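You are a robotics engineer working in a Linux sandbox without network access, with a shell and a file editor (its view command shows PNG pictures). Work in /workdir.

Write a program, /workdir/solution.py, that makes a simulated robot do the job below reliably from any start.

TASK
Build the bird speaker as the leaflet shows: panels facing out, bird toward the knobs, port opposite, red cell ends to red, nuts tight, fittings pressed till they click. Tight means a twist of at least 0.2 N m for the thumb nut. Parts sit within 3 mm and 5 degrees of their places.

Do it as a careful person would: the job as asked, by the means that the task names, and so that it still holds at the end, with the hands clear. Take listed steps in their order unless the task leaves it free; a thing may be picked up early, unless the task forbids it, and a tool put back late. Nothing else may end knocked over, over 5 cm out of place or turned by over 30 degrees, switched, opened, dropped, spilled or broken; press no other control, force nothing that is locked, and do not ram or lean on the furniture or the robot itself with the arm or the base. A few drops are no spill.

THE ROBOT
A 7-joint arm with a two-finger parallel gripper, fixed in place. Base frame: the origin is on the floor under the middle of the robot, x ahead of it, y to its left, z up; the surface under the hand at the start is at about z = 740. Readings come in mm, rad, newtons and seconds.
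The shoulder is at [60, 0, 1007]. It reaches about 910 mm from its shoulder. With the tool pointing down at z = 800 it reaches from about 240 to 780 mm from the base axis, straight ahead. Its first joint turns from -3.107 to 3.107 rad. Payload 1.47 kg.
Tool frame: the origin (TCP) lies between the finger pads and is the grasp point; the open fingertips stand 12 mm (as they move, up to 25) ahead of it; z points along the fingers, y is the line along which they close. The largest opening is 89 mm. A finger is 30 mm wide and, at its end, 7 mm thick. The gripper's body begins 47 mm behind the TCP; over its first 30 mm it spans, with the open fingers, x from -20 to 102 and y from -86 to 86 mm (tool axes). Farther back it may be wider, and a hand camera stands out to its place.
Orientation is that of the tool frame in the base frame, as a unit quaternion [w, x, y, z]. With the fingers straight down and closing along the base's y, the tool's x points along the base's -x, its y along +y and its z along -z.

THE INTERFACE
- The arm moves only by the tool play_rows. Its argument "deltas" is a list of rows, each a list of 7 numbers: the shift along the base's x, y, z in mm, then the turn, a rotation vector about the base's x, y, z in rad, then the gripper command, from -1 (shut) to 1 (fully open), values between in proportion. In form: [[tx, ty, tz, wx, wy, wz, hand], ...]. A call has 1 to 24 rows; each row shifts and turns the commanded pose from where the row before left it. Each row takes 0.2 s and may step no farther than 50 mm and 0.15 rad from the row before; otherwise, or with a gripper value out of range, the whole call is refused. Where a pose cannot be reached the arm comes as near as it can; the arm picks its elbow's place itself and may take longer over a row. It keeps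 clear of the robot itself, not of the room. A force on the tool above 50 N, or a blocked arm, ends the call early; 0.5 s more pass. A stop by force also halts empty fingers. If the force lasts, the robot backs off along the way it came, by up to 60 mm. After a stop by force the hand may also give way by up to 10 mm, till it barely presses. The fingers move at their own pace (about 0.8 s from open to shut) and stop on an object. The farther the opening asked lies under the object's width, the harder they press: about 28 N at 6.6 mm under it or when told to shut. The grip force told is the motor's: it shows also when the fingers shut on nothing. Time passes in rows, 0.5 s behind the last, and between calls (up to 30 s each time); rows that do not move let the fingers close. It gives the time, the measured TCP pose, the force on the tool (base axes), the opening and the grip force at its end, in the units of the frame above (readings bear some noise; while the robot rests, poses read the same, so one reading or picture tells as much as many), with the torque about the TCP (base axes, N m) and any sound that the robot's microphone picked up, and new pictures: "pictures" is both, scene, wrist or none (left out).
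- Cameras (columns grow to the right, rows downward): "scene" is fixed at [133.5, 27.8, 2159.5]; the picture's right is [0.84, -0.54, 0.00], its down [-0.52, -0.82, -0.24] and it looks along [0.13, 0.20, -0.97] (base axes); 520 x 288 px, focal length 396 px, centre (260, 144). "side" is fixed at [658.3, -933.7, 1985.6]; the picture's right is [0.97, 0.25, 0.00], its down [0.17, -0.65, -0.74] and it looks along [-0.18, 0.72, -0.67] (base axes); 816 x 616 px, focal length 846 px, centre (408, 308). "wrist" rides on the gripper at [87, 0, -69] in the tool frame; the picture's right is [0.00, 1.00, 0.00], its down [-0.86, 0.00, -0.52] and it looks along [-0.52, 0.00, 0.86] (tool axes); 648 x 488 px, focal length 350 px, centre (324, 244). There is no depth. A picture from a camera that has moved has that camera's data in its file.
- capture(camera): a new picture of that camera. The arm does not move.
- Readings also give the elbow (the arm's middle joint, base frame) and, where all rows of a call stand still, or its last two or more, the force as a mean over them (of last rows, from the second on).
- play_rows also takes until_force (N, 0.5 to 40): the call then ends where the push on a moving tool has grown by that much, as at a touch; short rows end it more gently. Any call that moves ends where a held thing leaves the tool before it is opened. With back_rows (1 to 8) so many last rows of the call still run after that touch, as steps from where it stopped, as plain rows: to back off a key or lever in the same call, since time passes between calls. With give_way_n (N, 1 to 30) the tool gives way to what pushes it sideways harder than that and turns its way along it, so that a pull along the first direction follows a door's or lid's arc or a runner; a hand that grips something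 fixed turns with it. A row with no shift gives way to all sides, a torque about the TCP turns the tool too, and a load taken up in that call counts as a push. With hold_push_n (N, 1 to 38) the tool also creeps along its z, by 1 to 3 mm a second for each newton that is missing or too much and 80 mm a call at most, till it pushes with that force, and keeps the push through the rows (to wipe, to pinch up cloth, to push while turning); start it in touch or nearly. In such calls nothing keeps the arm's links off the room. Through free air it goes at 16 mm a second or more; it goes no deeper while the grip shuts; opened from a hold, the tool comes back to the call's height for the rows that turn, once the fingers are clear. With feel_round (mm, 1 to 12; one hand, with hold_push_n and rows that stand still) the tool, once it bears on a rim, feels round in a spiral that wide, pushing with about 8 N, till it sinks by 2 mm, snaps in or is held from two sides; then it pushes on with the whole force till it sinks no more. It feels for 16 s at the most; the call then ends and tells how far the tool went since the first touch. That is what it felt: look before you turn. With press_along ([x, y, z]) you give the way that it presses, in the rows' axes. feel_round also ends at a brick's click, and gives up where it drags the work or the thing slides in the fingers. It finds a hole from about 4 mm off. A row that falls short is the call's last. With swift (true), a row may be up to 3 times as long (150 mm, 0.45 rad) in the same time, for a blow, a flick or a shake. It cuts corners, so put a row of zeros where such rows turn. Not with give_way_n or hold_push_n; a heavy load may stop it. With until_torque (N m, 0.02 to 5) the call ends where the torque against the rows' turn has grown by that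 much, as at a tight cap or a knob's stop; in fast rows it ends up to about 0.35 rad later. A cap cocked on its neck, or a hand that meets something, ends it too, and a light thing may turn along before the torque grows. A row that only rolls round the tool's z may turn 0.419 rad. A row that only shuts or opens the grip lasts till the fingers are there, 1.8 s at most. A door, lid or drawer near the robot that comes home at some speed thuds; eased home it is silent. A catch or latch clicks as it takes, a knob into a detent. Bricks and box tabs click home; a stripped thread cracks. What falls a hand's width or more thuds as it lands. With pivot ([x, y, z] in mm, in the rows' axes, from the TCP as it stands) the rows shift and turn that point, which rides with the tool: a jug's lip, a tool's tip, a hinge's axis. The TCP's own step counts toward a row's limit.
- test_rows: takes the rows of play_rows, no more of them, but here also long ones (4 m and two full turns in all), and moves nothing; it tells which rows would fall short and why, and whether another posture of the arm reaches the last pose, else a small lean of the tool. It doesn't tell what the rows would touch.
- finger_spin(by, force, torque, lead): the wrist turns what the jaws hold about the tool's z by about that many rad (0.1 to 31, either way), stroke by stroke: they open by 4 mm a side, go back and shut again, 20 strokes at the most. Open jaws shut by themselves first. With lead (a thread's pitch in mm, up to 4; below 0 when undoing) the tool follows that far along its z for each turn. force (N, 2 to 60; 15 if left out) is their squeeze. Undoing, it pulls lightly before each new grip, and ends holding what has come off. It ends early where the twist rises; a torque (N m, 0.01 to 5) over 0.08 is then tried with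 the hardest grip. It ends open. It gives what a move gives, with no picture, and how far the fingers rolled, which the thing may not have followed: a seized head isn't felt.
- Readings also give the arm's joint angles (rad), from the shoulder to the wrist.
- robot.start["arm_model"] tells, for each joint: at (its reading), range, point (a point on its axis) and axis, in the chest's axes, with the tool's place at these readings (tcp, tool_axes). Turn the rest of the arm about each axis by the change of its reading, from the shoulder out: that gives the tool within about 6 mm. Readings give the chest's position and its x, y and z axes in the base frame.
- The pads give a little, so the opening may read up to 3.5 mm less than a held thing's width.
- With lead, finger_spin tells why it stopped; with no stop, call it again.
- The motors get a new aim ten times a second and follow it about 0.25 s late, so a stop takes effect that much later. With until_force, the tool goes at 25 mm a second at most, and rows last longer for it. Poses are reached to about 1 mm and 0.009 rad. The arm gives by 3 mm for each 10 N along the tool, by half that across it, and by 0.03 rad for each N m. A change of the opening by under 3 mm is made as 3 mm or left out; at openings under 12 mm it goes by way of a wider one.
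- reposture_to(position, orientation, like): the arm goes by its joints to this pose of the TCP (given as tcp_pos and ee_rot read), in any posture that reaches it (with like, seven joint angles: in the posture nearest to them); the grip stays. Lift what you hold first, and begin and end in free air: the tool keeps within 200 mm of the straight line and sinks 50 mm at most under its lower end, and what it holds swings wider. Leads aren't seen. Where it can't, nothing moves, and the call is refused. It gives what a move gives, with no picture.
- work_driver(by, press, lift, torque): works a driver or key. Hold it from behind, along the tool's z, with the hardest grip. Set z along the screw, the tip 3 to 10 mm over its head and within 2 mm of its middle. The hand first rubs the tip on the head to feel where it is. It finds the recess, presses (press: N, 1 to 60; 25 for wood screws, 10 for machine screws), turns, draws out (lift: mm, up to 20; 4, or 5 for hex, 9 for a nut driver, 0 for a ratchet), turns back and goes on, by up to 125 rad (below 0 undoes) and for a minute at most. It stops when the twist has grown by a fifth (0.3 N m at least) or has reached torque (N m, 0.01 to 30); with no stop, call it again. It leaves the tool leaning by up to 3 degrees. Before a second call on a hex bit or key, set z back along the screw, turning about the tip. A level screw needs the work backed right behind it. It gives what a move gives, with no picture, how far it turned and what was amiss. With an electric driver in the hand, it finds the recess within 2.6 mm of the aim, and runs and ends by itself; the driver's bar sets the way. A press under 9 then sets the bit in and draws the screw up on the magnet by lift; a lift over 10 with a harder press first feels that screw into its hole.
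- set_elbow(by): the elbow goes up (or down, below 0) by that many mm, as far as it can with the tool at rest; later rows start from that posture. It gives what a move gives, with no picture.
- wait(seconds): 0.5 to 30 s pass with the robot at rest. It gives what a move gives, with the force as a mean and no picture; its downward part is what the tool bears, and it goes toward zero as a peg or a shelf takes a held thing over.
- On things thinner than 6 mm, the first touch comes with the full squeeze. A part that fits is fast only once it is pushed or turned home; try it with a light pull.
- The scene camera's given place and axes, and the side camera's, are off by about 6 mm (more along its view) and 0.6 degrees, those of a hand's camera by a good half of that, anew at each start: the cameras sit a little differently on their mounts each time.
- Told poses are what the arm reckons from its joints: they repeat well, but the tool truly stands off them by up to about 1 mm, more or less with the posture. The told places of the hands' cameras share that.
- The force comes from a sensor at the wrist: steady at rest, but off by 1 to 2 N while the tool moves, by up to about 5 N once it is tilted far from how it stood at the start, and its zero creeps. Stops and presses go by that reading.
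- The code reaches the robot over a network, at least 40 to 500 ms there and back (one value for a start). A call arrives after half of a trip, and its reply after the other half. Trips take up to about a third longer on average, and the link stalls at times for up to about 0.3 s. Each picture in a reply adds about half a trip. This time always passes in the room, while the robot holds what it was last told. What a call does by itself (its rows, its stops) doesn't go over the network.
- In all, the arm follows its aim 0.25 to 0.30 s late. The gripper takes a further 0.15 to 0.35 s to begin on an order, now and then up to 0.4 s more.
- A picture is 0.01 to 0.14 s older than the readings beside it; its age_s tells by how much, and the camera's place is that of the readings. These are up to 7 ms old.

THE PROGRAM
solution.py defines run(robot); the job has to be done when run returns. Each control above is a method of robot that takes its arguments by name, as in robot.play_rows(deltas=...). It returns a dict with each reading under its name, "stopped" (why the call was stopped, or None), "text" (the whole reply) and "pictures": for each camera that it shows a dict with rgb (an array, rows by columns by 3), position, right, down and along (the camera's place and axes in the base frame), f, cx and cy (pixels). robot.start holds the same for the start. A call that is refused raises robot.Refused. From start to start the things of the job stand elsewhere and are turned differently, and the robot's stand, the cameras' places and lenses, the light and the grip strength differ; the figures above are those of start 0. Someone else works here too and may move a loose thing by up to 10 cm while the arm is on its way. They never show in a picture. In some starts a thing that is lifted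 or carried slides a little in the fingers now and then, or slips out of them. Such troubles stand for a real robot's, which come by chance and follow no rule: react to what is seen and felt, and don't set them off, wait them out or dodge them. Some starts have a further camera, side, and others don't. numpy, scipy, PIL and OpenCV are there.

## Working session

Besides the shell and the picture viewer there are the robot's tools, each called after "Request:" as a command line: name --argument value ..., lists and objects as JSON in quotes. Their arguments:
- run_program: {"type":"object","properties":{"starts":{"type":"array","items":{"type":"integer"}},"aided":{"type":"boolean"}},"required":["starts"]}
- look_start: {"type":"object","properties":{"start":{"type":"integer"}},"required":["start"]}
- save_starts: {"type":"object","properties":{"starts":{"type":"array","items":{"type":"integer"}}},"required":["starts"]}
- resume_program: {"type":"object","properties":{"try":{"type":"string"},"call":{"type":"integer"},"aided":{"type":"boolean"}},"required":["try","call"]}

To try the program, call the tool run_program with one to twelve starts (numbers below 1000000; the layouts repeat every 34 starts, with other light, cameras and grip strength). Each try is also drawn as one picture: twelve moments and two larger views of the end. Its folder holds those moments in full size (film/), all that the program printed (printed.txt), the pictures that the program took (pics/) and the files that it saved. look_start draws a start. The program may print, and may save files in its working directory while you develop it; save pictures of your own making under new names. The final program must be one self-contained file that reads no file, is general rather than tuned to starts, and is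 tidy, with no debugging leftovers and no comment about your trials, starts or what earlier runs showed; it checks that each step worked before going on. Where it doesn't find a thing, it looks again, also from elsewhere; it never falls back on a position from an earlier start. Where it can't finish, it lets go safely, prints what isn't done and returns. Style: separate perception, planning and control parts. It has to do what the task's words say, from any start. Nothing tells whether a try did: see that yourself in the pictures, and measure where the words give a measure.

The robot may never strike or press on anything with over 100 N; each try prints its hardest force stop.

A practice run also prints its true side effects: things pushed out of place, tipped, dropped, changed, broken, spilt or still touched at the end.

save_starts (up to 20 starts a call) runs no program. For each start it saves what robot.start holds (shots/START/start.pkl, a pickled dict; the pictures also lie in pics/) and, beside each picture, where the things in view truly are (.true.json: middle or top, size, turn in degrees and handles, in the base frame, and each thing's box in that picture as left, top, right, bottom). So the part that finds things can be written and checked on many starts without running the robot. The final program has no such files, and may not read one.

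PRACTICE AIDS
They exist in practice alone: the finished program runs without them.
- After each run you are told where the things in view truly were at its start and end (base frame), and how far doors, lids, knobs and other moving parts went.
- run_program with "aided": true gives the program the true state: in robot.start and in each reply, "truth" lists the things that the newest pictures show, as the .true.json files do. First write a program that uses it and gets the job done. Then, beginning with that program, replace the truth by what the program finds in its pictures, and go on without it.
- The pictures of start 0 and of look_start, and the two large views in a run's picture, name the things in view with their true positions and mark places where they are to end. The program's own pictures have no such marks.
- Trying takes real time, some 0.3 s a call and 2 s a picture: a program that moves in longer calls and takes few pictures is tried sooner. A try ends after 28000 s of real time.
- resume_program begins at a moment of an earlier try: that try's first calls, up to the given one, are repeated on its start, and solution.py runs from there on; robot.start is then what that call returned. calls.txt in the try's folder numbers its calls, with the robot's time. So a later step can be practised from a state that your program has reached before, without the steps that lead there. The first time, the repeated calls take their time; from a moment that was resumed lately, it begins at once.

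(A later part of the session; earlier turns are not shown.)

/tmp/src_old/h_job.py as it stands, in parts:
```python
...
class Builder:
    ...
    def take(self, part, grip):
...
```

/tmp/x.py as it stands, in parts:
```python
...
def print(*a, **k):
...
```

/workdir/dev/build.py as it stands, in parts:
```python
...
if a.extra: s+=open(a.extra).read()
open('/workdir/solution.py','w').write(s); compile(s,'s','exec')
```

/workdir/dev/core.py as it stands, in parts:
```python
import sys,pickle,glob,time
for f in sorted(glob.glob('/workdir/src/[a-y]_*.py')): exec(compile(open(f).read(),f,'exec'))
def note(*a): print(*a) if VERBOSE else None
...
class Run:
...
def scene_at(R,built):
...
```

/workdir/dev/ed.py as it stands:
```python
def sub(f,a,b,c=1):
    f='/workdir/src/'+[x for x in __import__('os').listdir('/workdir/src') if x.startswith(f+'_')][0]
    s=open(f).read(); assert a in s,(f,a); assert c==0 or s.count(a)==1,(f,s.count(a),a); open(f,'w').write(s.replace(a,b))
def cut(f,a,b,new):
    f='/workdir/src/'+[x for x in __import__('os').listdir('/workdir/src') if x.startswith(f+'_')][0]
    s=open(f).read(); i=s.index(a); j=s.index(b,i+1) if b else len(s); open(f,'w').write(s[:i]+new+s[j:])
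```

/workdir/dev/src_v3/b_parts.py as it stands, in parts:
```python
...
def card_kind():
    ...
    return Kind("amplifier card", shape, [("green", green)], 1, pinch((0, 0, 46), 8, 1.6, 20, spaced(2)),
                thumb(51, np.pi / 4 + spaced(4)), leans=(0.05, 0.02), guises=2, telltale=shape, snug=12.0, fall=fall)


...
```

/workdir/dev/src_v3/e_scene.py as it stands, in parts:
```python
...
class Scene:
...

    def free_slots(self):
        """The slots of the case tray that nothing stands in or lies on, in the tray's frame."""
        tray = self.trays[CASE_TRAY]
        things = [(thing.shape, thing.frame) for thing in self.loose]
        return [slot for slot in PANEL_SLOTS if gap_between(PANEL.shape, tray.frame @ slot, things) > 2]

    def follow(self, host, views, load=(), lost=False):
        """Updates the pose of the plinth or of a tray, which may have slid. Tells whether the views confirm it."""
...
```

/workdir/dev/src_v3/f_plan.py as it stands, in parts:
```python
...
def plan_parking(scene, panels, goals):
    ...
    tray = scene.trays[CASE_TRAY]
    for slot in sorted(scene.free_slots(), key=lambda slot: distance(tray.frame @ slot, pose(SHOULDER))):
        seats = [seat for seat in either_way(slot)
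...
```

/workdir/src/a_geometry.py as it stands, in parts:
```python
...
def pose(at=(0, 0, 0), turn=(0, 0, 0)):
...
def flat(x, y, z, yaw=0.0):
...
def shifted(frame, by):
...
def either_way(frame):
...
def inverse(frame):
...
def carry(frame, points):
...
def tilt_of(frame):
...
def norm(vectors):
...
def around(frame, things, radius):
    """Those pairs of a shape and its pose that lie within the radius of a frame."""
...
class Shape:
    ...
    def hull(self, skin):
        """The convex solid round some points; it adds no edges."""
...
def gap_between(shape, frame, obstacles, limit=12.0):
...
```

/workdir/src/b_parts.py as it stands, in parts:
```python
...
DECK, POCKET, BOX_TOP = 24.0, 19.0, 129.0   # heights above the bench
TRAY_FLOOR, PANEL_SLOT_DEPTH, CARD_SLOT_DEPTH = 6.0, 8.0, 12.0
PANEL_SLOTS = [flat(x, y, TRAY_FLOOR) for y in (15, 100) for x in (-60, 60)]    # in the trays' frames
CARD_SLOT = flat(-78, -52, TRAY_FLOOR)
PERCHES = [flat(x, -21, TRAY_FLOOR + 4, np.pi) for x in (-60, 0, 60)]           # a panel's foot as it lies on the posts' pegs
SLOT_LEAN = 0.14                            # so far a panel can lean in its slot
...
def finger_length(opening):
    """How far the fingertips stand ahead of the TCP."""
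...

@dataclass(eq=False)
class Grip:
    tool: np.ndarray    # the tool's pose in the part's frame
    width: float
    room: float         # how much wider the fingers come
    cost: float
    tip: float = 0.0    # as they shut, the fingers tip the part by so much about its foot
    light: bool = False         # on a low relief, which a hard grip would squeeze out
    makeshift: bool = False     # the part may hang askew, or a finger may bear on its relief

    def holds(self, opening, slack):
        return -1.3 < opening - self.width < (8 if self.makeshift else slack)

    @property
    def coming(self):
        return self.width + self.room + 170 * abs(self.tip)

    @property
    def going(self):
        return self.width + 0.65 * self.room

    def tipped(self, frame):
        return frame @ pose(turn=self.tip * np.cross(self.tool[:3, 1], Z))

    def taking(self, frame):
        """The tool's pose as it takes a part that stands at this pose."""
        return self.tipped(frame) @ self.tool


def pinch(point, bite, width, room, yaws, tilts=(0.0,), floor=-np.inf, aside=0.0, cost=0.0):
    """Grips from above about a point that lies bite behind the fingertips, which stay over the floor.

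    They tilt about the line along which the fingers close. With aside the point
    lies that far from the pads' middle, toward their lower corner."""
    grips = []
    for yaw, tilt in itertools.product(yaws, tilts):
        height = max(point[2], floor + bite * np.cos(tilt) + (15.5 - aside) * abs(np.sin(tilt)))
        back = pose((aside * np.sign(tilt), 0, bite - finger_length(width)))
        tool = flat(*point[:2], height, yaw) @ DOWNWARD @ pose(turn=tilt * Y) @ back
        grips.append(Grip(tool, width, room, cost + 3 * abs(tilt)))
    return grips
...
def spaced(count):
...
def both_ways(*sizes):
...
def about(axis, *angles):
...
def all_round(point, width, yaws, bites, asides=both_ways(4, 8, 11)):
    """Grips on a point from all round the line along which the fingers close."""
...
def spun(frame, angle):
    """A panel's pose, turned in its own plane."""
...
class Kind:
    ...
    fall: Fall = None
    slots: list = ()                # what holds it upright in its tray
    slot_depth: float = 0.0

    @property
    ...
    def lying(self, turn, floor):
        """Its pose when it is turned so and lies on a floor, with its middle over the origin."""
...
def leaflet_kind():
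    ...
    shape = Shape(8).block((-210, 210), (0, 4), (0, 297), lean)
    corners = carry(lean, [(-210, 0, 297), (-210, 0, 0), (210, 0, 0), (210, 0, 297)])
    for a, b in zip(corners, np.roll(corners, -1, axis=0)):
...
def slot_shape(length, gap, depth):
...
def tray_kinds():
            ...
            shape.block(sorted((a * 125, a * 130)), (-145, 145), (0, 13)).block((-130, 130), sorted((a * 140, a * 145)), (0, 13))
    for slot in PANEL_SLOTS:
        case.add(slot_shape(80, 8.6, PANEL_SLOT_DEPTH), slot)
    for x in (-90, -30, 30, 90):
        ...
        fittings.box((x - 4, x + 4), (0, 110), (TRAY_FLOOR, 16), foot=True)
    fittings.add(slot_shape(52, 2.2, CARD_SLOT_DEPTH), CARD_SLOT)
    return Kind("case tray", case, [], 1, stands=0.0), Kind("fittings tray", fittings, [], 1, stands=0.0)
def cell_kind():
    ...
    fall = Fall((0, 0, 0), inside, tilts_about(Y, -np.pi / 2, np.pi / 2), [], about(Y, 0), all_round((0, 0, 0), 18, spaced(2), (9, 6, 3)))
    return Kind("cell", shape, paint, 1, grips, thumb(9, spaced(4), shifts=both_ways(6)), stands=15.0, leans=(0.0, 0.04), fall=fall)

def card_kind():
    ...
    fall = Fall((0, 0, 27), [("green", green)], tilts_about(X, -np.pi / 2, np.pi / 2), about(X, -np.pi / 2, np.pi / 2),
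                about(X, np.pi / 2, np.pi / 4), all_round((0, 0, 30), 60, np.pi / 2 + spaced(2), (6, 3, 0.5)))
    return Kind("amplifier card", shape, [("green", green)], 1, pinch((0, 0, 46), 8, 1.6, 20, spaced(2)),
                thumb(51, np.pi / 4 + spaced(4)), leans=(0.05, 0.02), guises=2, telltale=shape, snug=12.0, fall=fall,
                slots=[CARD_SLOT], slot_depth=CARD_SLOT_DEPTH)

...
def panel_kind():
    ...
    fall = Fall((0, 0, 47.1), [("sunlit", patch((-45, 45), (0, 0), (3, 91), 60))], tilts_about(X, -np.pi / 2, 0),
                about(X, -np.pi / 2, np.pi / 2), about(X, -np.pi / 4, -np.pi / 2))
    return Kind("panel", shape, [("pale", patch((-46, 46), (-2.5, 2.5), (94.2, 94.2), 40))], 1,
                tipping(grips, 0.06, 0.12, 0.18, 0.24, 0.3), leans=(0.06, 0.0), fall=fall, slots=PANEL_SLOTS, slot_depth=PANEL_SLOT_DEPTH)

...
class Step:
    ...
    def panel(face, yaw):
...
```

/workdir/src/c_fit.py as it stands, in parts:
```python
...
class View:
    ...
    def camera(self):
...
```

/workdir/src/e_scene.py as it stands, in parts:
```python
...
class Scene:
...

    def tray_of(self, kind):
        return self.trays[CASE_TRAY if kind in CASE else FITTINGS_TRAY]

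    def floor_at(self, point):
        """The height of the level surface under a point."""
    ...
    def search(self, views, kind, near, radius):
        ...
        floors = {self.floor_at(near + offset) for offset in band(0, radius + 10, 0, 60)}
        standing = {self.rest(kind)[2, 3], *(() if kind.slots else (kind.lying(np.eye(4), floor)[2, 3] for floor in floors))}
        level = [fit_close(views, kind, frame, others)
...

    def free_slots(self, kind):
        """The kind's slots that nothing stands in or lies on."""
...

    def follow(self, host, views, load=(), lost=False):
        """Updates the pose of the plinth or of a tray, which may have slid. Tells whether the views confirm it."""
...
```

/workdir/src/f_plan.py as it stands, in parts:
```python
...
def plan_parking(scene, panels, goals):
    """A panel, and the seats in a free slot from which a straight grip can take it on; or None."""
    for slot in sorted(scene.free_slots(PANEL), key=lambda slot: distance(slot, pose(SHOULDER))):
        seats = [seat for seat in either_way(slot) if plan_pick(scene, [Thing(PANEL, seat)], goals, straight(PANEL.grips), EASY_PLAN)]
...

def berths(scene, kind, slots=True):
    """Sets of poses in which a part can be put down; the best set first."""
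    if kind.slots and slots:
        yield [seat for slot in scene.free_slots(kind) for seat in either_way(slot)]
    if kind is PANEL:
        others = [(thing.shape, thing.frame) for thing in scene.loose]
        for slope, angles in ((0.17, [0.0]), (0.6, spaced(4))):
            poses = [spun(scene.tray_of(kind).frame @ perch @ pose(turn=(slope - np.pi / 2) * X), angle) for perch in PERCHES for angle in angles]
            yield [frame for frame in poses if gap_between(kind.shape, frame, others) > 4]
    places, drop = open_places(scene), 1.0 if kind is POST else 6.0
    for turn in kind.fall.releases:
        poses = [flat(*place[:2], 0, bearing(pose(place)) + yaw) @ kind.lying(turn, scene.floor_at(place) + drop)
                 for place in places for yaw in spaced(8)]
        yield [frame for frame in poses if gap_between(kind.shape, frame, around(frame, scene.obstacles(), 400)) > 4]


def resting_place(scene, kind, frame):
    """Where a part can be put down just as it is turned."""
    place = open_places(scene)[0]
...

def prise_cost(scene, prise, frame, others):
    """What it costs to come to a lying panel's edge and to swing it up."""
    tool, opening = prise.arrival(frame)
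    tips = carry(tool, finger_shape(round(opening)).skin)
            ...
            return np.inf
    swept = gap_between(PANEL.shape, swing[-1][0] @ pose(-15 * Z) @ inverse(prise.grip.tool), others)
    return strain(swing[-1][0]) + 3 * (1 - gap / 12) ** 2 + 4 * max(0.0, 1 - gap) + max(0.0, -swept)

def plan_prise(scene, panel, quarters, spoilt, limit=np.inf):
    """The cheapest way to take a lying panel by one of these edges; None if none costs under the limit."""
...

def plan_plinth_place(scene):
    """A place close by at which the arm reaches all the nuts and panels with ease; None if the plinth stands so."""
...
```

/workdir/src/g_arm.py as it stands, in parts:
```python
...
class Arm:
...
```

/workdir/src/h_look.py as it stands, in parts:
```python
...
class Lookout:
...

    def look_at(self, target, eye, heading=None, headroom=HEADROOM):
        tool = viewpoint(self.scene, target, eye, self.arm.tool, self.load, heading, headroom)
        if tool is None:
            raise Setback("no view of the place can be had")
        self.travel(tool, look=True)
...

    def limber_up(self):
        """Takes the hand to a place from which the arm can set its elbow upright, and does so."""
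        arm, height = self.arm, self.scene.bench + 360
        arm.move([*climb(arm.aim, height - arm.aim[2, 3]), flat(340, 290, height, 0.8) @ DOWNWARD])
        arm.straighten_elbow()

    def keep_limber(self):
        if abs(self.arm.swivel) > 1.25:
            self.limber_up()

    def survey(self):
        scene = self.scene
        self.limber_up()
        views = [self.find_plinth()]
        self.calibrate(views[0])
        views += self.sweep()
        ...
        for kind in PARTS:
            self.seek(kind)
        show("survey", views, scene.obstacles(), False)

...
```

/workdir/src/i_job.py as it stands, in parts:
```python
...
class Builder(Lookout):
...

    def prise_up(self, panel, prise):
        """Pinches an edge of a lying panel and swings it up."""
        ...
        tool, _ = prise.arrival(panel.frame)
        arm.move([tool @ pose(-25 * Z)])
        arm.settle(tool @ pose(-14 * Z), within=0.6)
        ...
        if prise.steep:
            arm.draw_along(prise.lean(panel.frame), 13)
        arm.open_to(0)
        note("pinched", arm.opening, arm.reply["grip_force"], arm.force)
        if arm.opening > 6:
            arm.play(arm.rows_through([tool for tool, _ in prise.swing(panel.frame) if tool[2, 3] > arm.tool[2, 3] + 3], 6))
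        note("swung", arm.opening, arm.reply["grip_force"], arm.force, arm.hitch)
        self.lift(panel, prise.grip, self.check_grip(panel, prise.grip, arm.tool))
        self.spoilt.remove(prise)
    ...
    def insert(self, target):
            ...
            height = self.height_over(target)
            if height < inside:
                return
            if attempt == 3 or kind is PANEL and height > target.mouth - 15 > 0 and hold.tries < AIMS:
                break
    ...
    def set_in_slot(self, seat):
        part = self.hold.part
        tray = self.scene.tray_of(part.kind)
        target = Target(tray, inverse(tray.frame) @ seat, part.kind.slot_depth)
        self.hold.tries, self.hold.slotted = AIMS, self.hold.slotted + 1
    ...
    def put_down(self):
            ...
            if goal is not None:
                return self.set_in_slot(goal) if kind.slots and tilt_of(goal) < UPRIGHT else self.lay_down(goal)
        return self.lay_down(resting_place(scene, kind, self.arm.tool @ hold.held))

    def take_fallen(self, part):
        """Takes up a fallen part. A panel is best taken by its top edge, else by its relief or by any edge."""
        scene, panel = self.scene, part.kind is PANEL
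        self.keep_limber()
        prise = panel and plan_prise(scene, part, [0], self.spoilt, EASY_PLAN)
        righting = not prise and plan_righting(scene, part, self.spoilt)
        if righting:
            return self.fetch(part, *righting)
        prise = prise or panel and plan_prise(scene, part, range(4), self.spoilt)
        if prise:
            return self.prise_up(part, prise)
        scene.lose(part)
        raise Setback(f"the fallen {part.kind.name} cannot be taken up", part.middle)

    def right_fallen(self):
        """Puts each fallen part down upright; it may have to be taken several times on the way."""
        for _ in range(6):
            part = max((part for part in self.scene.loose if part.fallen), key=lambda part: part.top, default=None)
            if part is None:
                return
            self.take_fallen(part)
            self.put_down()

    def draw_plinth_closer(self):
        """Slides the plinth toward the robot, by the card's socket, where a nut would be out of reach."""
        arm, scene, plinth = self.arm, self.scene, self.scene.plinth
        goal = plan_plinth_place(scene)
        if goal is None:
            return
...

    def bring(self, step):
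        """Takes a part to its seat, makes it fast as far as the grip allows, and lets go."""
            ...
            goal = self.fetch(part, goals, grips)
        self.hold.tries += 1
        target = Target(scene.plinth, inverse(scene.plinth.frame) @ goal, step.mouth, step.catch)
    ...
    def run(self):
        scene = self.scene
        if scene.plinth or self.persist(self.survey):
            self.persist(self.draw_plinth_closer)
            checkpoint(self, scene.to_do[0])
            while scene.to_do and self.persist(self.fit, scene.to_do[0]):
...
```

```bash
cd /workdir; cp -r src dev/src_v7; cat > /tmp/e.py <<'E'
from ed import *
# prises for any flat part
cut('b','@dataclass(eq=False)\nclass Prise:','@dataclass(eq=False)\nclass Kind:','''@dataclass(eq=False)
class Prise:
    """A grip on an edge of a flat part that lies. The fingers come at a slant, one under the edge and one
    on the face; as they raise the edge, the part swings into line with them. Where there is no room for
    that, they come steeply, and the hand leans over as it draws the upper fingertip toward the edge."""
    edge: np.ndarray    # in the part's frame: on the edge's lower corner, y off the upper face, z outward
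    yaw: float          # 0 or a half turn of the hand
    bite: float         # how far the lower finger reaches past the corner
    reach: float        # how far from the edge the upper fingertip lands
    thickness: float
    length: float       # from this edge to the opposite one
    room: float         # between each finger and the part, as they come
    quarter: int = 0    # the quarter turns from the part's top to this edge
    rock: float = 0.0   # the upper finger rocks a panel on its relief by so much, which raises the edge

    @property
    def cost(self):
        aside = self.edge[:3, 0] @ (self.edge[:3, 3] - self.length / 2 * Z)
        return 0.2 * (9 - self.bite) ** 1.7 + 0.03 * abs(aside) + 0.02 * self.reach + 15 * self.rock

    @property
    def steep(self):
        return self.reach > PINCH_REACH

    @property
    def grip(self):
        return Grip(self.hand(self.edge, 0.0)[0], self.thickness, 14, 0.0, makeshift=True)

    def slant(self, reach):
        return np.arccos(self.bite / np.hypot(reach, self.thickness)) - np.arctan2(self.thickness, reach)

    def hand(self, edge, slant, over=0.0, under=0.0):
        """The tool's pose and opening on an edge, with so much room over and under it."""
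        opening = self.bite * np.tan(slant) + self.thickness / np.cos(slant) + over + under
        centre = pose((0, under - opening / 2, self.bite - finger_length(opening)), self.yaw * Z)
        return edge @ pose(turn=-slant * X) @ DOWNWARD @ centre, opening

    def raised(self, frame, angle):
        """The edge's pose with the part swung up by the angle."""
        rocked = frame @ self.edge @ pose((0, -4, -65), -self.rock * X) @ pose((0, 4, 65))
        return rocked @ pose(-self.length * Z, -angle * X) @ pose((self.length - 3 * angle) * Z)

    def arrival(self, frame):
        return self.hand(self.raised(frame, 0), self.slant(self.reach), over=0.0 if self.steep else self.room, under=self.room)

    def lean(self, frame):
        reaches = np.linspace(self.reach, PINCH_REACH, int(max(self.reach - PINCH_REACH, 0) / 4) + 1) if self.steep else []
        return [self.hand(self.raised(frame, 0.002 * (self.reach - reach)), self.slant(reach)) for reach in reaches]

    def swing(self, frame):
        reach = min(self.reach, PINCH_REACH)
        slant, start = self.slant(reach), 0.002 * (self.reach - reach)
        return [self.hand(self.raised(frame, start + angle), slant - angle) for angle in slant * np.linspace(0.2, 1, 5)]


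def panel_prises(face_up):
    bites = [(bite, reach, 0.0) for bite in (9, 7, 5, 3.5, 2) for reach in (bite, 10, 14, 30, 45, 62)]
    bites = [entry for entry in bites if entry[1] <= PINCH_REACH] if face_up else bites + [(7, 84, 0.14), (5, 84, 0.14)]
    return [Prise(spun(flat(0, 0, 0, np.pi * face_up), quarter * np.pi / 2) @ pose((aside, -4, 94.2 + 1.15 * (quarter % 2))),
                  yaw, bite, reach, thickness=8, length=94.2, room=4, quarter=quarter, rock=rock)
            for quarter, yaw, aside, (bite, reach, rock) in itertools.product(range(4), spaced(2), both_ways(15, 30), bites)]


def card_prises(face_up):
    return [Prise(flat(0, 0, 0, np.pi * face_up) @ pose((aside, -0.8, 51)), yaw, bite, reach, thickness=1.6, length=51, room=2)
            for yaw, aside, (bite, reach) in itertools.product(spaced(2), both_ways(8), ((7, 11), (5, 10), (3.5, 8)))]


@dataclass(eq=False)
class Fall:
    """What it takes to find a part that has fallen, and to set it upright again."""
    middle: tuple
    paint: list         # colours that it shows from any side
    turns: list         # the ways in which it may lie
    rests: list         # those in which it lies on a level floor, other than upright
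    releases: list      # those in which it may be let go, the best first
    grips: list = field(default_factory=list)
    mark: tuple = None  # two sets of points on one of its ends, and how far their colours differ at least
    prises: tuple = ((), ())    # as it lies on its face, and on its back


''')
sub('b','''    slots: list = ()                # what holds it upright in its tray
    slot_depth: float = 0.0
''','')
sub('b','''all_round((0, 0, 30), 60, np.pi / 2 + spaced(2), (6, 3, 0.5)))''','''all_round((0, 0, 30), 60, np.pi / 2 + spaced(2), (6, 3, 0.5)),
                prises=(card_prises(False), card_prises(True)))''')
sub('b',''', snug=12.0, fall=fall,
                slots=[CARD_SLOT], slot_depth=CARD_SLOT_DEPTH)''',', snug=12.0, fall=fall)')
sub('b','''about(X, -np.pi / 4, -np.pi / 2))
''','''about(X, -np.pi / 4, -np.pi / 2), prises=(panel_prises(False), panel_prises(True)))
''')
sub('b',', fall=fall, slots=PANEL_SLOTS, slot_depth=PANEL_SLOT_DEPTH)',', fall=fall)')
sub('b','''TRAY_FLOOR, PANEL_SLOT_DEPTH, CARD_SLOT_DEPTH = 6.0, 8.0, 12.0
PANEL_SLOTS = [flat(x, y, TRAY_FLOOR) for y in (15, 100) for x in (-60, 60)]    # in the trays' frames
CARD_SLOT = flat(-78, -52, TRAY_FLOOR)
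''','''TRAY_FLOOR, SLOT_DEPTH = 6.0, 8.0
SLOTS = [flat(x, y, TRAY_FLOOR) for y in (15, 100) for x in (-60, 60)]          # the panels', in their tray's frame
''')
sub('b','''    for slot in PANEL_SLOTS:
        case.add(slot_shape(80, 8.6, PANEL_SLOT_DEPTH), slot)''','''    for slot in SLOTS:
        case.add(slot_shape(80, 8.6, SLOT_DEPTH), slot)''')
sub('b','slot_shape(52, 2.2, CARD_SLOT_DEPTH), CARD_SLOT)','slot_shape(52, 2.2, 12), flat(-78, -52, TRAY_FLOOR))')
sub('b','''    corners = carry(lean, [(-210, 0, 297)''','''    shape.hull([(x, y, z) for x in (-210, 210) for y, z in ((5, 0), (150, 0), (150, 255))])     # its stand
    corners = carry(lean, [(-210, 0, 297)''')
sub('e','''    def tray_of(self, kind):
        return self.trays[CASE_TRAY if kind in CASE else FITTINGS_TRAY]

''','')
sub('e','*(() if kind.slots else (','*(() if kind in (PANEL, CARD) else (')
cut('e','    def free_slots(self, kind):','    def follow(','''    def free_slots(self):
        """The panels' slots that nothing stands in or lies on."""
        things = [(thing.shape, thing.frame) for thing in self.loose]
        slots = [self.trays[CASE_TRAY].frame @ slot for slot in SLOTS]
        return [slot for slot in slots if gap_between(PANEL.shape, slot, things) > 2]

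''')
sub('f','scene.free_slots(PANEL)','scene.free_slots()')
cut('f','def berths(','def resting_place','''def berths(scene, kind, slots=True):
    """Sets of poses in which a part can be put down; the best set first."""
    if kind is PANEL:
        if slots:
            yield [seat for slot in scene.free_slots() for seat in either_way(slot)]
        others = [(thing.shape, thing.frame) for thing in scene.loose]
        for slope, angles in ((0.17, [0.0]), (0.6, spaced(4))):
            poses = [spun(scene.trays[CASE_TRAY].frame @ perch @ pose(turn=(slope - np.pi / 2) * X), angle) for perch in PERCHES for angle in angles]
            yield [frame for frame in poses if gap_between(kind.shape, frame, others) > 4]
    spots = [flat(*place[:2], scene.floor_at(place), bearing(pose(place)) + yaw) for place in open_places(scene) for yaw in spaced(8)]
    if kind is CARD:    # it cannot stand, so it has to lie where its top edge can be taken
        spots = [spot for spot in spots if plan_prise(scene, Thing(kind, spot @ kind.lying(kind.fall.releases[0], 0)), [0], [], EASY_PLAN)]
    for turn in kind.fall.releases:
        poses = [spot @ kind.lying(turn, 1.0 if kind is POST else 6.0) for spot in spots]
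        yield [frame for frame in poses if gap_between(kind.shape, frame, around(frame, scene.obstacles(), 400)) > 4]


''')
cut('f','def prise_cost(','    tool, opening = prise','''def prise_cost(scene, prise, part, others):
    """What it costs to come to a lying part's edge and to swing it up."""
    frame = part.frame
''')
sub('f','swept = gap_between(PANEL.shape,','swept = gap_between(part.shape,')
cut('f','def plan_prise(','def plan_plinth_place','''def plan_prise(scene, part, quarters, spoilt, limit=np.inf):
    """The cheapest way to take a lying part by one of these edges; None if none costs under the limit."""
    others, failures = around(part.frame, scene.obstacles(without=part), 520), [prise.quarter for prise in spoilt if isinstance(prise, Prise)]
    options = [(prise.cost + 4 * failures.count(prise.quarter) + strain(prise.arrival(part.frame)[0]), prise)
               for prise in part.kind.fall.prises[int(part.frame[2, 1] < 0)] if prise.quarter in quarters and prise not in spoilt]
    best = None
    for cost, prise in sorted(options, key=lambda option: option[0]):
        if cost >= limit:
            break
        cost += prise_cost(scene, prise, part, others)
        if cost < limit:
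            limit, best = cost, prise
    if part in scene.loose: note("prise", limit, best and (best.quarter, best.bite, best.reach, best.rock))
    return best


''')
cut('i','    def prise_up(self, panel, prise):','        arm.move([tool @ pose(-25 * Z)])','''    def prise_up(self, part, prise):
        """Pinches an edge of a flat part that lies, and swings it up."""
        arm = self.arm
        self.spoilt.append(prise)
        tool, opening = prise.arrival(part.frame)
        if not self.spot(part, tool @ pose(-25 * Z), opening):
            raise Setback(f"the {part.kind.name} has moved", part.middle)
        tool, _ = prise.arrival(part.frame)
''')
sub('i','prise.lean(panel.frame)','prise.lean(part.frame)')
sub('i','''        if arm.opening > 6:
            arm.play(arm.rows_through([tool for tool, _ in prise.swing(panel.frame)''','''        if arm.opening > 0.75 * prise.thickness:
            arm.play(arm.rows_through([tool for tool, _ in prise.swing(part.frame)''')
sub('i','self.lift(panel, prise.grip, self.check_grip(panel, prise.grip, arm.tool))','self.lift(part, prise.grip, self.check_grip(part, prise.grip, arm.tool))')
sub('i','''        part = self.hold.part
        tray = self.scene.tray_of(part.kind)
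        target = Target(tray, inverse(tray.frame) @ seat, part.kind.slot_depth)''','''        part, tray = self.hold.part, self.scene.trays[CASE_TRAY]
        target = Target(tray, inverse(tray.frame) @ seat, SLOT_DEPTH)''')
sub('i','if kind.slots and tilt_of(goal) < UPRIGHT','if kind is PANEL and tilt_of(goal) < UPRIGHT')
cut('i','    def take_fallen(self, part):','    def draw_plinth_closer','''    def take_fallen(self, part):
        """Takes up a fallen part. A flat one is best taken by its top edge, else from above or by any edge."""
        scene = self.scene
        self.keep_limber()
        prise = plan_prise(scene, part, [0], self.spoilt, EASY_PLAN)
        righting = not prise and plan_righting(scene, part, self.spoilt)
        if righting:
            return self.fetch(part, *righting)
        prise = prise or plan_prise(scene, part, range(4), self.spoilt)
        if prise:
            return self.prise_up(part, prise)
        scene.lose(part)
        raise Setback(f"the fallen {part.kind.name} cannot be taken up", part.middle)

    def right_fallen(self, step):
        """Puts each fallen part down upright; it may have to be taken several times on the way.

        The card cannot stand: it waits for its step, and stays in the hand once its top edge is held."""
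        for _ in range(6):
            parts = [part for part in self.scene.loose if part.fallen and (part.kind is not CARD or step.kind is CARD)]
            if not parts:
                return
            self.take_fallen(max(parts, key=lambda part: (part.kind is not CARD, part.top)))
            if self.hold.part.kind is CARD and self.hold.grip.makeshift:
                return
            self.put_down()

''')
cut('i','        self.seek(kind)\n        if kind is CARD:','        if kind is PANEL:\n            self.name_panels()','')
cut('i','    def bring(self, step):','        self.hold.tries += 1','''    def take(self, step):
        """Gets the step's part into the hand, unless it is there and lies well. Gives the pose to which it is to be brought."""
        scene, hold = self.scene, self.hold
        goals = twins(step.kind, scene.plinth.frame @ step.seat)
        if hold and (hold.tries >= AIMS or plan_goal(scene, step.kind, hold.grip, hold.held, goals) is None):
            self.put_down()
        if not self.hold:
            self.keep_limber()
            self.seek(step.kind)
            self.right_fallen(step)
        if not self.hold:
            part, grips = self.choose(step, goals)
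            return self.fetch(part, goals, grips)
        goal = plan_goal(scene, step.kind, self.hold.grip, self.hold.held, goals)
        if goal is None:
            raise Setback(f"the {step.name} cannot be brought to its place as it is held")
        return goal

    def bring(self, step):
        """Takes a part to its seat, makes it fast as far as the grip allows, and lets go."""
        arm, scene = self.arm, self.scene
        goal = self.take(step)
''')
sub('i','''            if height < inside:
                return
''','''            if height < (inside if attempt < 3 else max(inside, SEATED)):
                return
''')
cut('h','    def limber_up(self):','    def survey(self):','''    def limber_up(self):
        """Takes the hand high up, where the arm can set its elbow upright, and does so."""
        arm, height = self.arm, self.scene.bench + 360
        try:
            arm.move([*climb(arm.aim, height - arm.aim[2, 3]), flat(340, 290, height, 0.8) @ DOWNWARD])
        except Setback:     # the arm may be in its own way
            if norm(arm.force) > 10 or self.way_up(shifted(arm.tool, 5 * Z)):
                raise
        arm.straighten_elbow()

    def keep_limber(self):
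        if abs(self.arm.swivel) > 1.0:
            self.limber_up()

''')
sub('h','''    def look_at(self, target, eye, heading=None, headroom=HEADROOM):
''','''    def look_at(self, target, eye, heading=None, headroom=HEADROOM):
        if not self.hold and abs(self.arm.swivel) > 1.6:
            self.limber_up()
''')
E
cd dev; PYTHONPATH=. python3 /tmp/e.py; cd ..; grep -n "tray_of\|\.slots\|slot_depth\|PANEL_SLOT\|prises(" src/*.py dev/x*.py dev/wrap.py | cut -c1-120; cat > /tmp/t.py <<'E'
exec(open('/workdir/dev/core.py').read())
for r in ('042_start36','042_start42','042_start40','042_start14','041_start3'):
    R=Run(r); S=scene_at(R,2); S.loose=[t for t in S.loose if t.kind is not CARD]
    t=time.time(); sets=list(berths(S,CARD)); print(r,[len(s) for s in sets],time.time()-t)
    print([(p.bite,p.reach) for f in sets[0] for p in [plan_prise(S,Thing(CARD,shifted(f,-6*Z)),[0],[])] if p])
E
python3 /tmp/t.py
```

```text
src/b_parts.py:235:def panel_prises(face_up):
src/b_parts.py:243:def card_prises(face_up):
src/b_parts.py:368:                prises=(card_prises(False), card_prises(True)))
src/b_parts.py:403:                about(X, -np.pi / 2, np.pi / 2), about(X, -np.pi / 4, -np.pi / 2), prises=(panel_pris
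042_start36 [11, 14] 6.020370960235596
[(3.5, 8), (3.5, 8), (3.5, 8), (3.5, 8), (3.5, 8), (3.5, 8), (3.5, 8), (3.5, 8), (3.5, 8), (3.5, 8), (3.5, 8)]
042_start42 [10, 13] 7.710765600204468
[(3.5, 8), (3.5, 8), (3.5, 8), (3.5, 8), (3.5, 8), (3.5, 8), (3.5, 8), (3.5, 8), (3.5, 8), (3.5, 8)]
042_start40 [8, 9] 4.39792013168335
[(3.5, 8), (3.5, 8), (3.5, 8), (3.5, 8), (3.5, 8), (3.5, 8), (3.5, 8), (3.5, 8)]
042_start14 [4, 7] 4.97072172164917
[(3.5, 8), (3.5, 8), (3.5, 8), (3.5, 8)]
041_start3 [9, 10] 7.807104587554932
[(3.5, 8), (3.5, 8), (3.5, 8), (3.5, 8), (3.5, 8), (3.5, 8), (3.5, 8), (3.5, 8), (3.5, 8)]
```

```bash
cd /workdir; (cat dev/x9.py; echo "SEED=1; ODDS={'else':0.0,'amplifier card':1.0}") > /tmp/x.py; python3 dev/build.py --stop 3 --extra /tmp/x.py
```

```text
(no output)
```

Request:
run_program --starts '[36,42,3,5]' --aided true

```text
start 36: the program ran to its end; ended at 553 s after 205 calls; force stops 0; side effects: none; picture: runs/048_start36/film.png
truly, at the start (base frame, mm): speaker plinth middle [447.0, 499.0, 809.0], turned -57.0 degrees; corner post middle [61.0, 711.0, 796.0], turned -44.0 degrees; corner post middle [104.0, 669.0, 796.0], turned 46.0 degrees; corner post middle [146.0, 628.0, 796.0], turned 46.0 degrees; corner post middle [189.0, 586.0, 796.0], turned -44.0 degrees; bird panel middle [152.0, 762.0, 793.0], turned -44.0 degrees; port panel middle [241.0, 682.0, 793.0], turned -44.0 degrees; rosette panel middle [214.0, 826.0, 793.0], turned -44.0 degrees; rosette panel middle [300.0, 742.0, 793.0], turned -44.0 degrees; top board middle [650.0, 335.0, 761.0], turned -48.0 degrees; small loudspeaker middle [754.0, 273.0, 764.0], turned -48.0 degrees; brass grille middle [700.0, 223.0, 752.0], turned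 -48.0 degrees; amplifier card middle [537.0, 292.0, 771.0], turned -48.0 degrees; battery cell middle [604.0, 240.0, 755.0], turned -49.0 degrees; wooden knob middle [653.0, 173.0, 754.0], turned -48.0 degrees; battery cell middle [578.0, 218.0, 755.0], turned -49.0 degrees
truly, at the end (base frame, mm): speaker plinth middle [424.0, 471.0, 809.0], turned -56.0 degrees; corner post middle [61.0, 711.0, 796.0], turned -44.0 degrees; corner post middle [104.0, 669.0, 796.0], turned 46.0 degrees; corner post middle [146.0, 628.0, 796.0], turned 46.0 degrees; corner post middle [189.0, 586.0, 796.0], turned -44.0 degrees; bird panel middle [152.0, 762.0, 793.0], turned -44.0 degrees; port panel middle [241.0, 682.0, 793.0], turned -44.0 degrees; rosette panel middle [214.0, 826.0, 793.0], turned -44.0 degrees; rosette panel middle [300.0, 742.0, 793.0], turned -44.0 degrees; top board middle [650.0, 335.0, 761.0], turned -48.0 degrees; small loudspeaker middle [754.0, 273.0, 764.0], turned -48.0 degrees; brass grille middle [700.0, 223.0, 752.0], turned -48.0 degrees; amplifier card middle [412.0, 464.0, 790.0], turned -56.0 degrees; battery cell middle [468.0, 501.0, 776.0], turned -56.0 degrees; wooden knob middle [653.0, 173.0, 754.0], turned -48.0 degrees; battery cell middle [443.0, 483.0, 776.0], turned -56.0 degrees
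 card built 3

start 42: the program ran to its end; ended at 343 s after 127 calls; force stops 0; side effects: none; picture: runs/048_start42/film.png
truly, at the start (base frame, mm): speaker plinth middle [395.0, 421.0, 809.0], turned -158.0 degrees; corner post middle [63.0, 617.0, 796.0], turned -43.0 degrees; corner post middle [117.0, 651.0, 796.0], turned -32.0 degrees; corner post middle [165.0, 598.0, 796.0], turned 50.0 degrees; corner post middle [194.0, 494.0, 796.0], turned -43.0 degrees; bird panel middle [153.0, 669.0, 793.0], turned -43.0 degrees; port panel middle [244.0, 591.0, 793.0], turned -43.0 degrees; rosette panel middle [215.0, 734.0, 793.0], turned -43.0 degrees; rosette panel middle [302.0, 652.0, 793.0], turned -43.0 degrees; top board middle [628.0, 265.0, 761.0], turned -51.0 degrees; small loudspeaker middle [730.0, 200.0, 764.0], turned -51.0 degrees; brass grille middle [674.0, 152.0, 752.0], turned -51.0 degrees; amplifier card middle [514.0, 227.0, 771.0], turned -51.0 degrees; battery cell middle [578.0, 173.0, 755.0], turned -51.0 degrees; wooden knob middle [625.0, 104.0, 754.0], turned -51.0 degrees; battery cell middle [552.0, 151.0, 755.0], turned -51.0 degrees
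truly, at the end (base frame, mm): speaker plinth middle [395.0, 421.0, 809.0], turned -158.0 degrees; corner post middle [63.0, 617.0, 796.0], turned -43.0 degrees; corner post middle [117.0, 651.0, 796.0], turned -32.0 degrees; corner post middle [165.0, 598.0, 796.0], turned 50.0 degrees; corner post middle [194.0, 494.0, 796.0], turned -43.0 degrees; bird panel middle [153.0, 669.0, 793.0], turned -43.0 degrees; port panel middle [244.0, 591.0, 793.0], turned -43.0 degrees; rosette panel middle [215.0, 734.0, 793.0], turned -43.0 degrees; rosette panel middle [302.0, 652.0, 793.0], turned -43.0 degrees; top board middle [628.0, 265.0, 761.0], turned -51.0 degrees; small loudspeaker middle [730.0, 200.0, 764.0], turned -51.0 degrees; brass grille middle [674.0, 151.0, 752.0], turned -51.0 degrees; amplifier card middle [389.0, 436.0, 790.0], turned -158.0 degrees; battery cell middle [415.0, 372.0, 776.0], turned -158.0 degrees; wooden knob middle [625.0, 104.0, 754.0], turned -51.0 degrees; battery cell middle [403.0, 401.0, 776.0], turned -158.0 degrees
 card built 3

start 3: the program ran to its end; ended at 539 s after 147 calls; force stops 0; side effects: none; picture: runs/048_start3/film.png
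truly, at the start (base frame, mm): speaker plinth middle [246.0, 407.0, 809.0], turned 95.0 degrees; corner post middle [-88.0, 616.0, 796.0], turned -42.0 degrees; corner post middle [-34.0, 650.0, 796.0], turned -17.0 degrees; corner post middle [16.0, 590.0, 796.0], turned 1.0 degrees; corner post middle [45.0, 495.0, 796.0], turned -42.0 degrees; bird panel middle [1.0, 670.0, 793.0], turned -42.0 degrees; port panel middle [93.0, 593.0, 793.0], turned -42.0 degrees; rosette panel middle [61.0, 736.0, 793.0], turned -42.0 degrees; rosette panel middle [150.0, 656.0, 793.0], turned -42.0 degrees; top board middle [493.0, 276.0, 761.0], turned -41.0 degrees; small loudspeaker middle [604.0, 228.0, 764.0], turned -41.0 degrees; brass grille middle [557.0, 171.0, 752.0], turned -41.0 degrees; amplifier card middle [387.0, 219.0, 771.0], turned -41.0 degrees; battery cell middle [459.0, 176.0, 755.0], turned -41.0 degrees; wooden knob middle [517.0, 116.0, 754.0], turned -41.0 degrees; battery cell middle [437.0, 150.0, 755.0], turned -41.0 degrees
truly, at the end (base frame, mm): speaker plinth middle [246.0, 407.0, 809.0], turned 95.0 degrees; corner post middle [-88.0, 616.0, 796.0], turned -42.0 degrees; corner post middle [-34.0, 650.0, 796.0], turned -17.0 degrees; corner post middle [16.0, 590.0, 796.0], turned 1.0 degrees; corner post middle [45.0, 495.0, 796.0], turned -42.0 degrees; bird panel middle [1.0, 670.0, 793.0], turned -42.0 degrees; port panel middle [93.0, 593.0, 793.0], turned -42.0 degrees; rosette panel middle [61.0, 736.0, 793.0], turned -42.0 degrees; rosette panel middle [150.0, 656.0, 793.0], turned -42.0 degrees; top board middle [493.0, 276.0, 761.0], turned -41.0 degrees; small loudspeaker middle [604.0, 228.0, 764.0], turned -41.0 degrees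; brass grille middle [557.0, 171.0, 752.0], turned -41.0 degrees; amplifier card middle [259.0, 407.0, 791.0], turned 95.0 degrees; battery cell middle [192.0, 402.0, 776.0], turned 95.0 degrees; wooden knob middle [516.0, 116.0, 754.0], turned -41.0 degrees; battery cell middle [223.0, 405.0, 776.0], turned 95.0 degrees
 card built 3

start 5: the program ran to its end; ended at 562 s after 192 calls; force stops 0; side effects: none; picture: runs/048_start5/film.png
truly, at the start (base frame, mm): speaker plinth middle [349.0, 526.0, 809.0], turned -59.0 degrees; corner post middle [-14.0, 716.0, 796.0], turned -51.0 degrees; corner post middle [80.0, 676.0, 796.0], turned 131.0 degrees; corner post middle [45.0, 719.0, 796.0], turned -167.0 degrees; corner post middle [100.0, 577.0, 796.0], turned -51.0 degrees; bird panel middle [82.0, 756.0, 793.0], turned -51.0 degrees; port panel middle [162.0, 666.0, 793.0], turned -51.0 degrees; rosette panel middle [151.0, 813.0, 793.0], turned -51.0 degrees; rosette panel middle [227.0, 720.0, 793.0], turned -51.0 degrees; top board middle [527.0, 361.0, 761.0], turned -50.0 degrees; small loudspeaker middle [629.0, 296.0, 764.0], turned -50.0 degrees; brass grille middle [573.0, 247.0, 752.0], turned -50.0 degrees; amplifier card middle [413.0, 322.0, 771.0], turned -50.0 degrees; battery cell middle [477.0, 268.0, 755.0], turned -51.0 degrees; wooden knob middle [524.0, 199.0, 754.0], turned -50.0 degrees; battery cell middle [451.0, 246.0, 755.0], turned -51.0 degrees
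truly, at the end (base frame, mm): speaker plinth middle [335.0, 502.0, 809.0], turned -59.0 degrees; corner post middle [-14.0, 716.0, 796.0], turned -51.0 degrees; corner post middle [80.0, 676.0, 796.0], turned 131.0 degrees; corner post middle [45.0, 719.0, 796.0], turned -167.0 degrees; corner post middle [100.0, 577.0, 796.0], turned -51.0 degrees; bird panel middle [82.0, 756.0, 793.0], turned -51.0 degrees; port panel middle [162.0, 666.0, 793.0], turned -51.0 degrees; rosette panel middle [151.0, 813.0, 793.0], turned -51.0 degrees; rosette panel middle [227.0, 720.0, 793.0], turned -51.0 degrees; top board middle [527.0, 361.0, 761.0], turned -50.0 degrees; small loudspeaker middle [629.0, 296.0, 764.0], turned -50.0 degrees; brass grille middle [573.0, 247.0, 752.0], turned -50.0 degrees; amplifier card middle [323.0, 496.0, 791.0], turned -59.0 degrees; battery cell middle [381.0, 530.0, 776.0], turned -58.0 degrees; wooden knob middle [524.0, 199.0, 754.0], turned -50.0 degrees; battery cell middle [354.0, 514.0, 776.0], turned -59.0 degrees
 card built 3
```

```bash
cd /workdir; for r in 36 42 3 5; do echo == $r; sed -n '/DROPPED/,$p' runs/048_start$r/log.txt | grep -E "SETBACK|prise|landed|pinched|swung|plan|laid|held|press|seated" | sed -e "s/stopped in row.*//; s/  */ /g" | cut -c1-110 | head -30; done
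```

```text
== 36
87 SETBACK dropped None
97 prise 7.92 (0, 3.5, 8, 0.0)
103 landed [-0.2 0.1 0.2 | -3 1 -2] [ 0. -0. 0.]
104 pinched 5.30 26.70 [ 1.1 -0.3 2.5]
105 swung 1.50 24.20 [ 0. -0. -0.1] False
108 held 0.53 [-1.2 -0.3 6.6 | -14 208 0]
109 held 0.60 [0.9 -0.2 6.5 | -24 212 3]
123 press [0.5 0.1 1.0 | 2 3 -1] [-1.3 -1.4 23.3] c2 w1.5
125 held 0.49 [-3.0 -0.9 7.4 | -46 212 6]
138 press [3.7 1.7 0.4 | 45 -2 1] [-1.3 1.2 29.2] c2 w1.5
147 seated 0.29 0.11 [0.0 -0.2 0.2 | 10 -0 9]
150 seated 0.27 0.44 [0.1 -0.0 -1.3 | 5 2 12]
150 SETBACK the amplifier card is not in its place [416.68 467.96 764.62]
160 prise 1.11 (0, 7, 11, 0.0)
166 landed [-0.1 0.0 -0.1 | 0 -2 -3] [0. 0.2 0.2]
167 pinched 6.80 27.70 [-2.6 -1.7 2.5]
167 swung 6.80 27.70 [-2.6 -1.7 2.5] False
170 held 0.71 [1.2 0.5 0.6 | 32 -2 -0]
171 held 0.73 [1.3 0.4 0.7 | 27 -4 -0]
185 press [1.0 1.4 8.6 | 13 -3 -3] [ 1.4 -2.5 11.2] c2 w1.5
190 held 0.71 [1.3 0.5 0.6 | 32 -2 2]
200 press [1.0 0.5 2.7 | 18 -1 -5] [ 0.6 -0.7 8.6] c3 w1.5 heard: snap
205 seated 0.69 0.91 [-0.0 -0.1 1.8 | 17 -0 2]
== 42
84 SETBACK dropped None
88 plan 0.48 0.00 0.00 0.00
97 held 0.75 [0.0 0.0 0.1 | 2 3 1]
98 held 0.60 [0.1 0.6 0.0 | 2 4 3]
109 press [-0.7 -0.1 5.0 | 5 1 -2] [-0.9 -1.7 10.8] c2 w1.6
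112 held 0.71 [0.3 -0.0 0.3 | 3 4 3]
118 press [-0.6 -0.5 0.3 | -5 11 1] [-0.2 -0.6 14.3] c3 w1.6 heard: snap
124 seated 0.28 0.62 [-0.0 0.0 0.2 | -6 2 -22]
127 seated 0.74 0.89 [0.0 -0.4 0.7 | 56 3 2]
== 3
75 SETBACK dropped None
85 prise 8.00 None
85 plan 1.22 0.40 0.00 1.18
93 held 0.70 [0.1 -0.0 0.2 | 0 -8 -0]
95 laid [0.1 -5.9 -0.8 | 3 4 1] [-0.2 0.2 0.4]
108 prise 5.64 (0, 3.5, 8, 0.0)
113 landed [-0.2 -0.2 -0.9 | -1 -1 1] [0. 0. 0.2]
114 pinched 4.80 25.90 [-0.4 -0.2 3.5]
115 swung 1.60 24.30 [ 0.1 0.6 -0.4] False
117 held 0.78 [0.2 0.6 0.4 | 34 0 -0]
118 held 0.77 [0.3 0.6 0.3 | 33 1 -1]
131 press [0.9 -0.9 4.0 | -8 2 -0] [ 0.3 -1.3 11.7] c2 w1.6
136 held 0.69 [0.3 0.8 0.5 | 34 2 -1]
141 press [0.7 0.4 -0.0 | -6 -6 3] [0.1 1.3 9.8] c3 w1.6 heard: snap
147 seated 0.80 0.91 [0.0 0.1 0.9 | -18 -5 -0]
== 5
91 SETBACK dropped None
101 prise 8.00 None
101 plan 2.92 0.80 0.00 1.18
114 held 0.76 [0.1 -0.1 0.5 | 1 -6 -1]
117 laid [0.4 -6.1 -0.4 | 1 -2 2] [-0.2 0. 0. ]
131 prise 5.84 (0, 3.5, 8, 0.0)
136 landed [-0.4 -0.3 -0.2 | -2 0 4] [ 0.3 -0.2 0.2]
137 pinched 4.80 25.30 [-0.4 -0.3 3.2]
138 swung 1.50 23.90 [ 0.3 -0.1 -0.1] False
140 held 0.74 [0.1 0.7 -0.0 | 38 3 -0]
141 held 0.78 [0.2 0.6 -0.0 | 34 6 -0]
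151 press [-0.0 2.0 5.1 | 9 2 -3] [ 0.2 0.6 11. ] c2 w1.5
156 held 0.77 [0.2 0.2 -0.2 | 15 9 -1]
171 press [0.1 2.1 3.3 | -4 0 0] [ 0.2 1. 15.4] c2 w1.5
177 held 0.72 [0.2 0.0 -0.2 | 5 10 -2]
184 press [0.3 -0.8 -0.3 | -17 0 1] [ 0. -0.6 15.9] c3 w1.5 heard: snap
192 seated 0.76 0.89 [-0.0 0.0 0.8 | 8 -3 -1]
```

```bash
cd /workdir; cat > dev/final.py <<'E'
# builds the final solution.py: the sources without the calls to the development harness
import ast,glob,sys
HEAD=open('/workdir/dev/head.txt').read()
s=''.join(open(f).read() for f in sorted(glob.glob('/workdir/src/[a-y]_*.py')))
s=s.replace("if scene.plinth or self.persist(self.survey):","if self.persist(self.survey):")
DEBUG={'note','show','trace','state','checkpoint'}
def debug(n):
    if isinstance(n,ast.Expr) and isinstance(n.value,ast.Call) and getattr(n.value.func,'id',None) in DEBUG: return True
    return isinstance(n,(ast.If,ast.For)) and not n.orelse and all(map(debug,n.body))
drop=set()
for n in ast.walk(ast.parse(s)):
    if debug(n): drop|=set(range(n.lineno,n.end_lineno+1))
s=HEAD+''.join(l for i,l in enumerate(s.splitlines(True),1) if i not in drop)
tree=ast.parse(s)
# unused and undefined names
import builtins
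loads={n.id for n in ast.walk(tree) if isinstance(n,ast.Name) and isinstance(n.ctx,ast.Load)}
attrs={n.attr for n in ast.walk(tree) if isinstance(n,ast.Attribute) and isinstance(n.ctx,ast.Load)}
stores={n.id for n in ast.walk(tree) if isinstance(n,ast.Name) and isinstance(n.ctx,ast.Store)}|{a.arg for a in ast.walk(tree) if isinstance(a,ast.arg)}
defs={n.name for n in ast.walk(tree) if isinstance(n,(ast.FunctionDef,ast.ClassDef))}|{n.name for n in ast.walk(tree) if isinstance(n,ast.ExceptHandler) and n.name}
imps={(a.asname or a.name) for n in ast.walk(tree) if isinstance(n,(ast.Import,ast.ImportFrom)) for a in n.names}
print('undefined',loads-stores-defs-imps-set(dir(builtins)))
print('unused',(stores|defs|imps)-loads-attrs)
print('unread attrs',{n.attr for n in ast.walk(tree) if isinstance(n,ast.Attribute) and isinstance(n.ctx,ast.Store)}-attrs)
for f in ast.walk(tree):
    if isinstance(f,ast.FunctionDef):
        L={n.id for n in ast.walk(f) if isinstance(n,ast.Name) and isinstance(n.ctx,ast.Load)}
        S={n.id for n in ast.walk(f) if isinstance(n,ast.Name) and isinstance(n.ctx,ast.Store)}|{a.arg for a in f.args.args}
        if S-L-{'_','self'}: print('  in',f.name,S-L-{'_','self'})
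print('lines',s.count('\n'),'longest',max(map(len,s.splitlines())),'over 140:',sum(len(l)>140 for l in s.splitlines()))
open(sys.argv[1] if len(sys.argv)>1 else '/workdir/solution.py','w').write(s)
E
cat > dev/head.txt <<'E'
"""Builds the bird speaker with a 7-joint arm, a two-finger gripper and the hand's camera.

The steps are the leaflet's: cells, amplifier card, posts, panels, top board, thumb
nuts, loudspeaker, grille and knobs. The file has four parts:

  the kit      shapes, colours and grips of the parts, and their places on the plinth
  perception   finds the things by colour and fits their shapes to the edges in the pictures
  planning     chooses grips, viewpoints and ways that the arm reaches without touching anything
  control      takes each part, measures it in the hand, feels it into its seat and checks it there

A step that fails raises a Setback. The hand is then taken clear, the place is looked
at anew, a fallen part is taken up again, and the step is repeated.
"""

E
python3 dev/final.py /tmp/final.py
```

```text
undefined set()
unused {'__post_init__', '_'}
unread attrs set()
lines 2645 longest 149 over 140: 3
```

```bash
cd /workdir; python3 dev/build.py; cp -r src dev/src_v8; df -h /workdir | tail -1; du -sh runs
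```

```text
/dev/vda        252G  3.5G   78G   5% /
2.0G	runs
```

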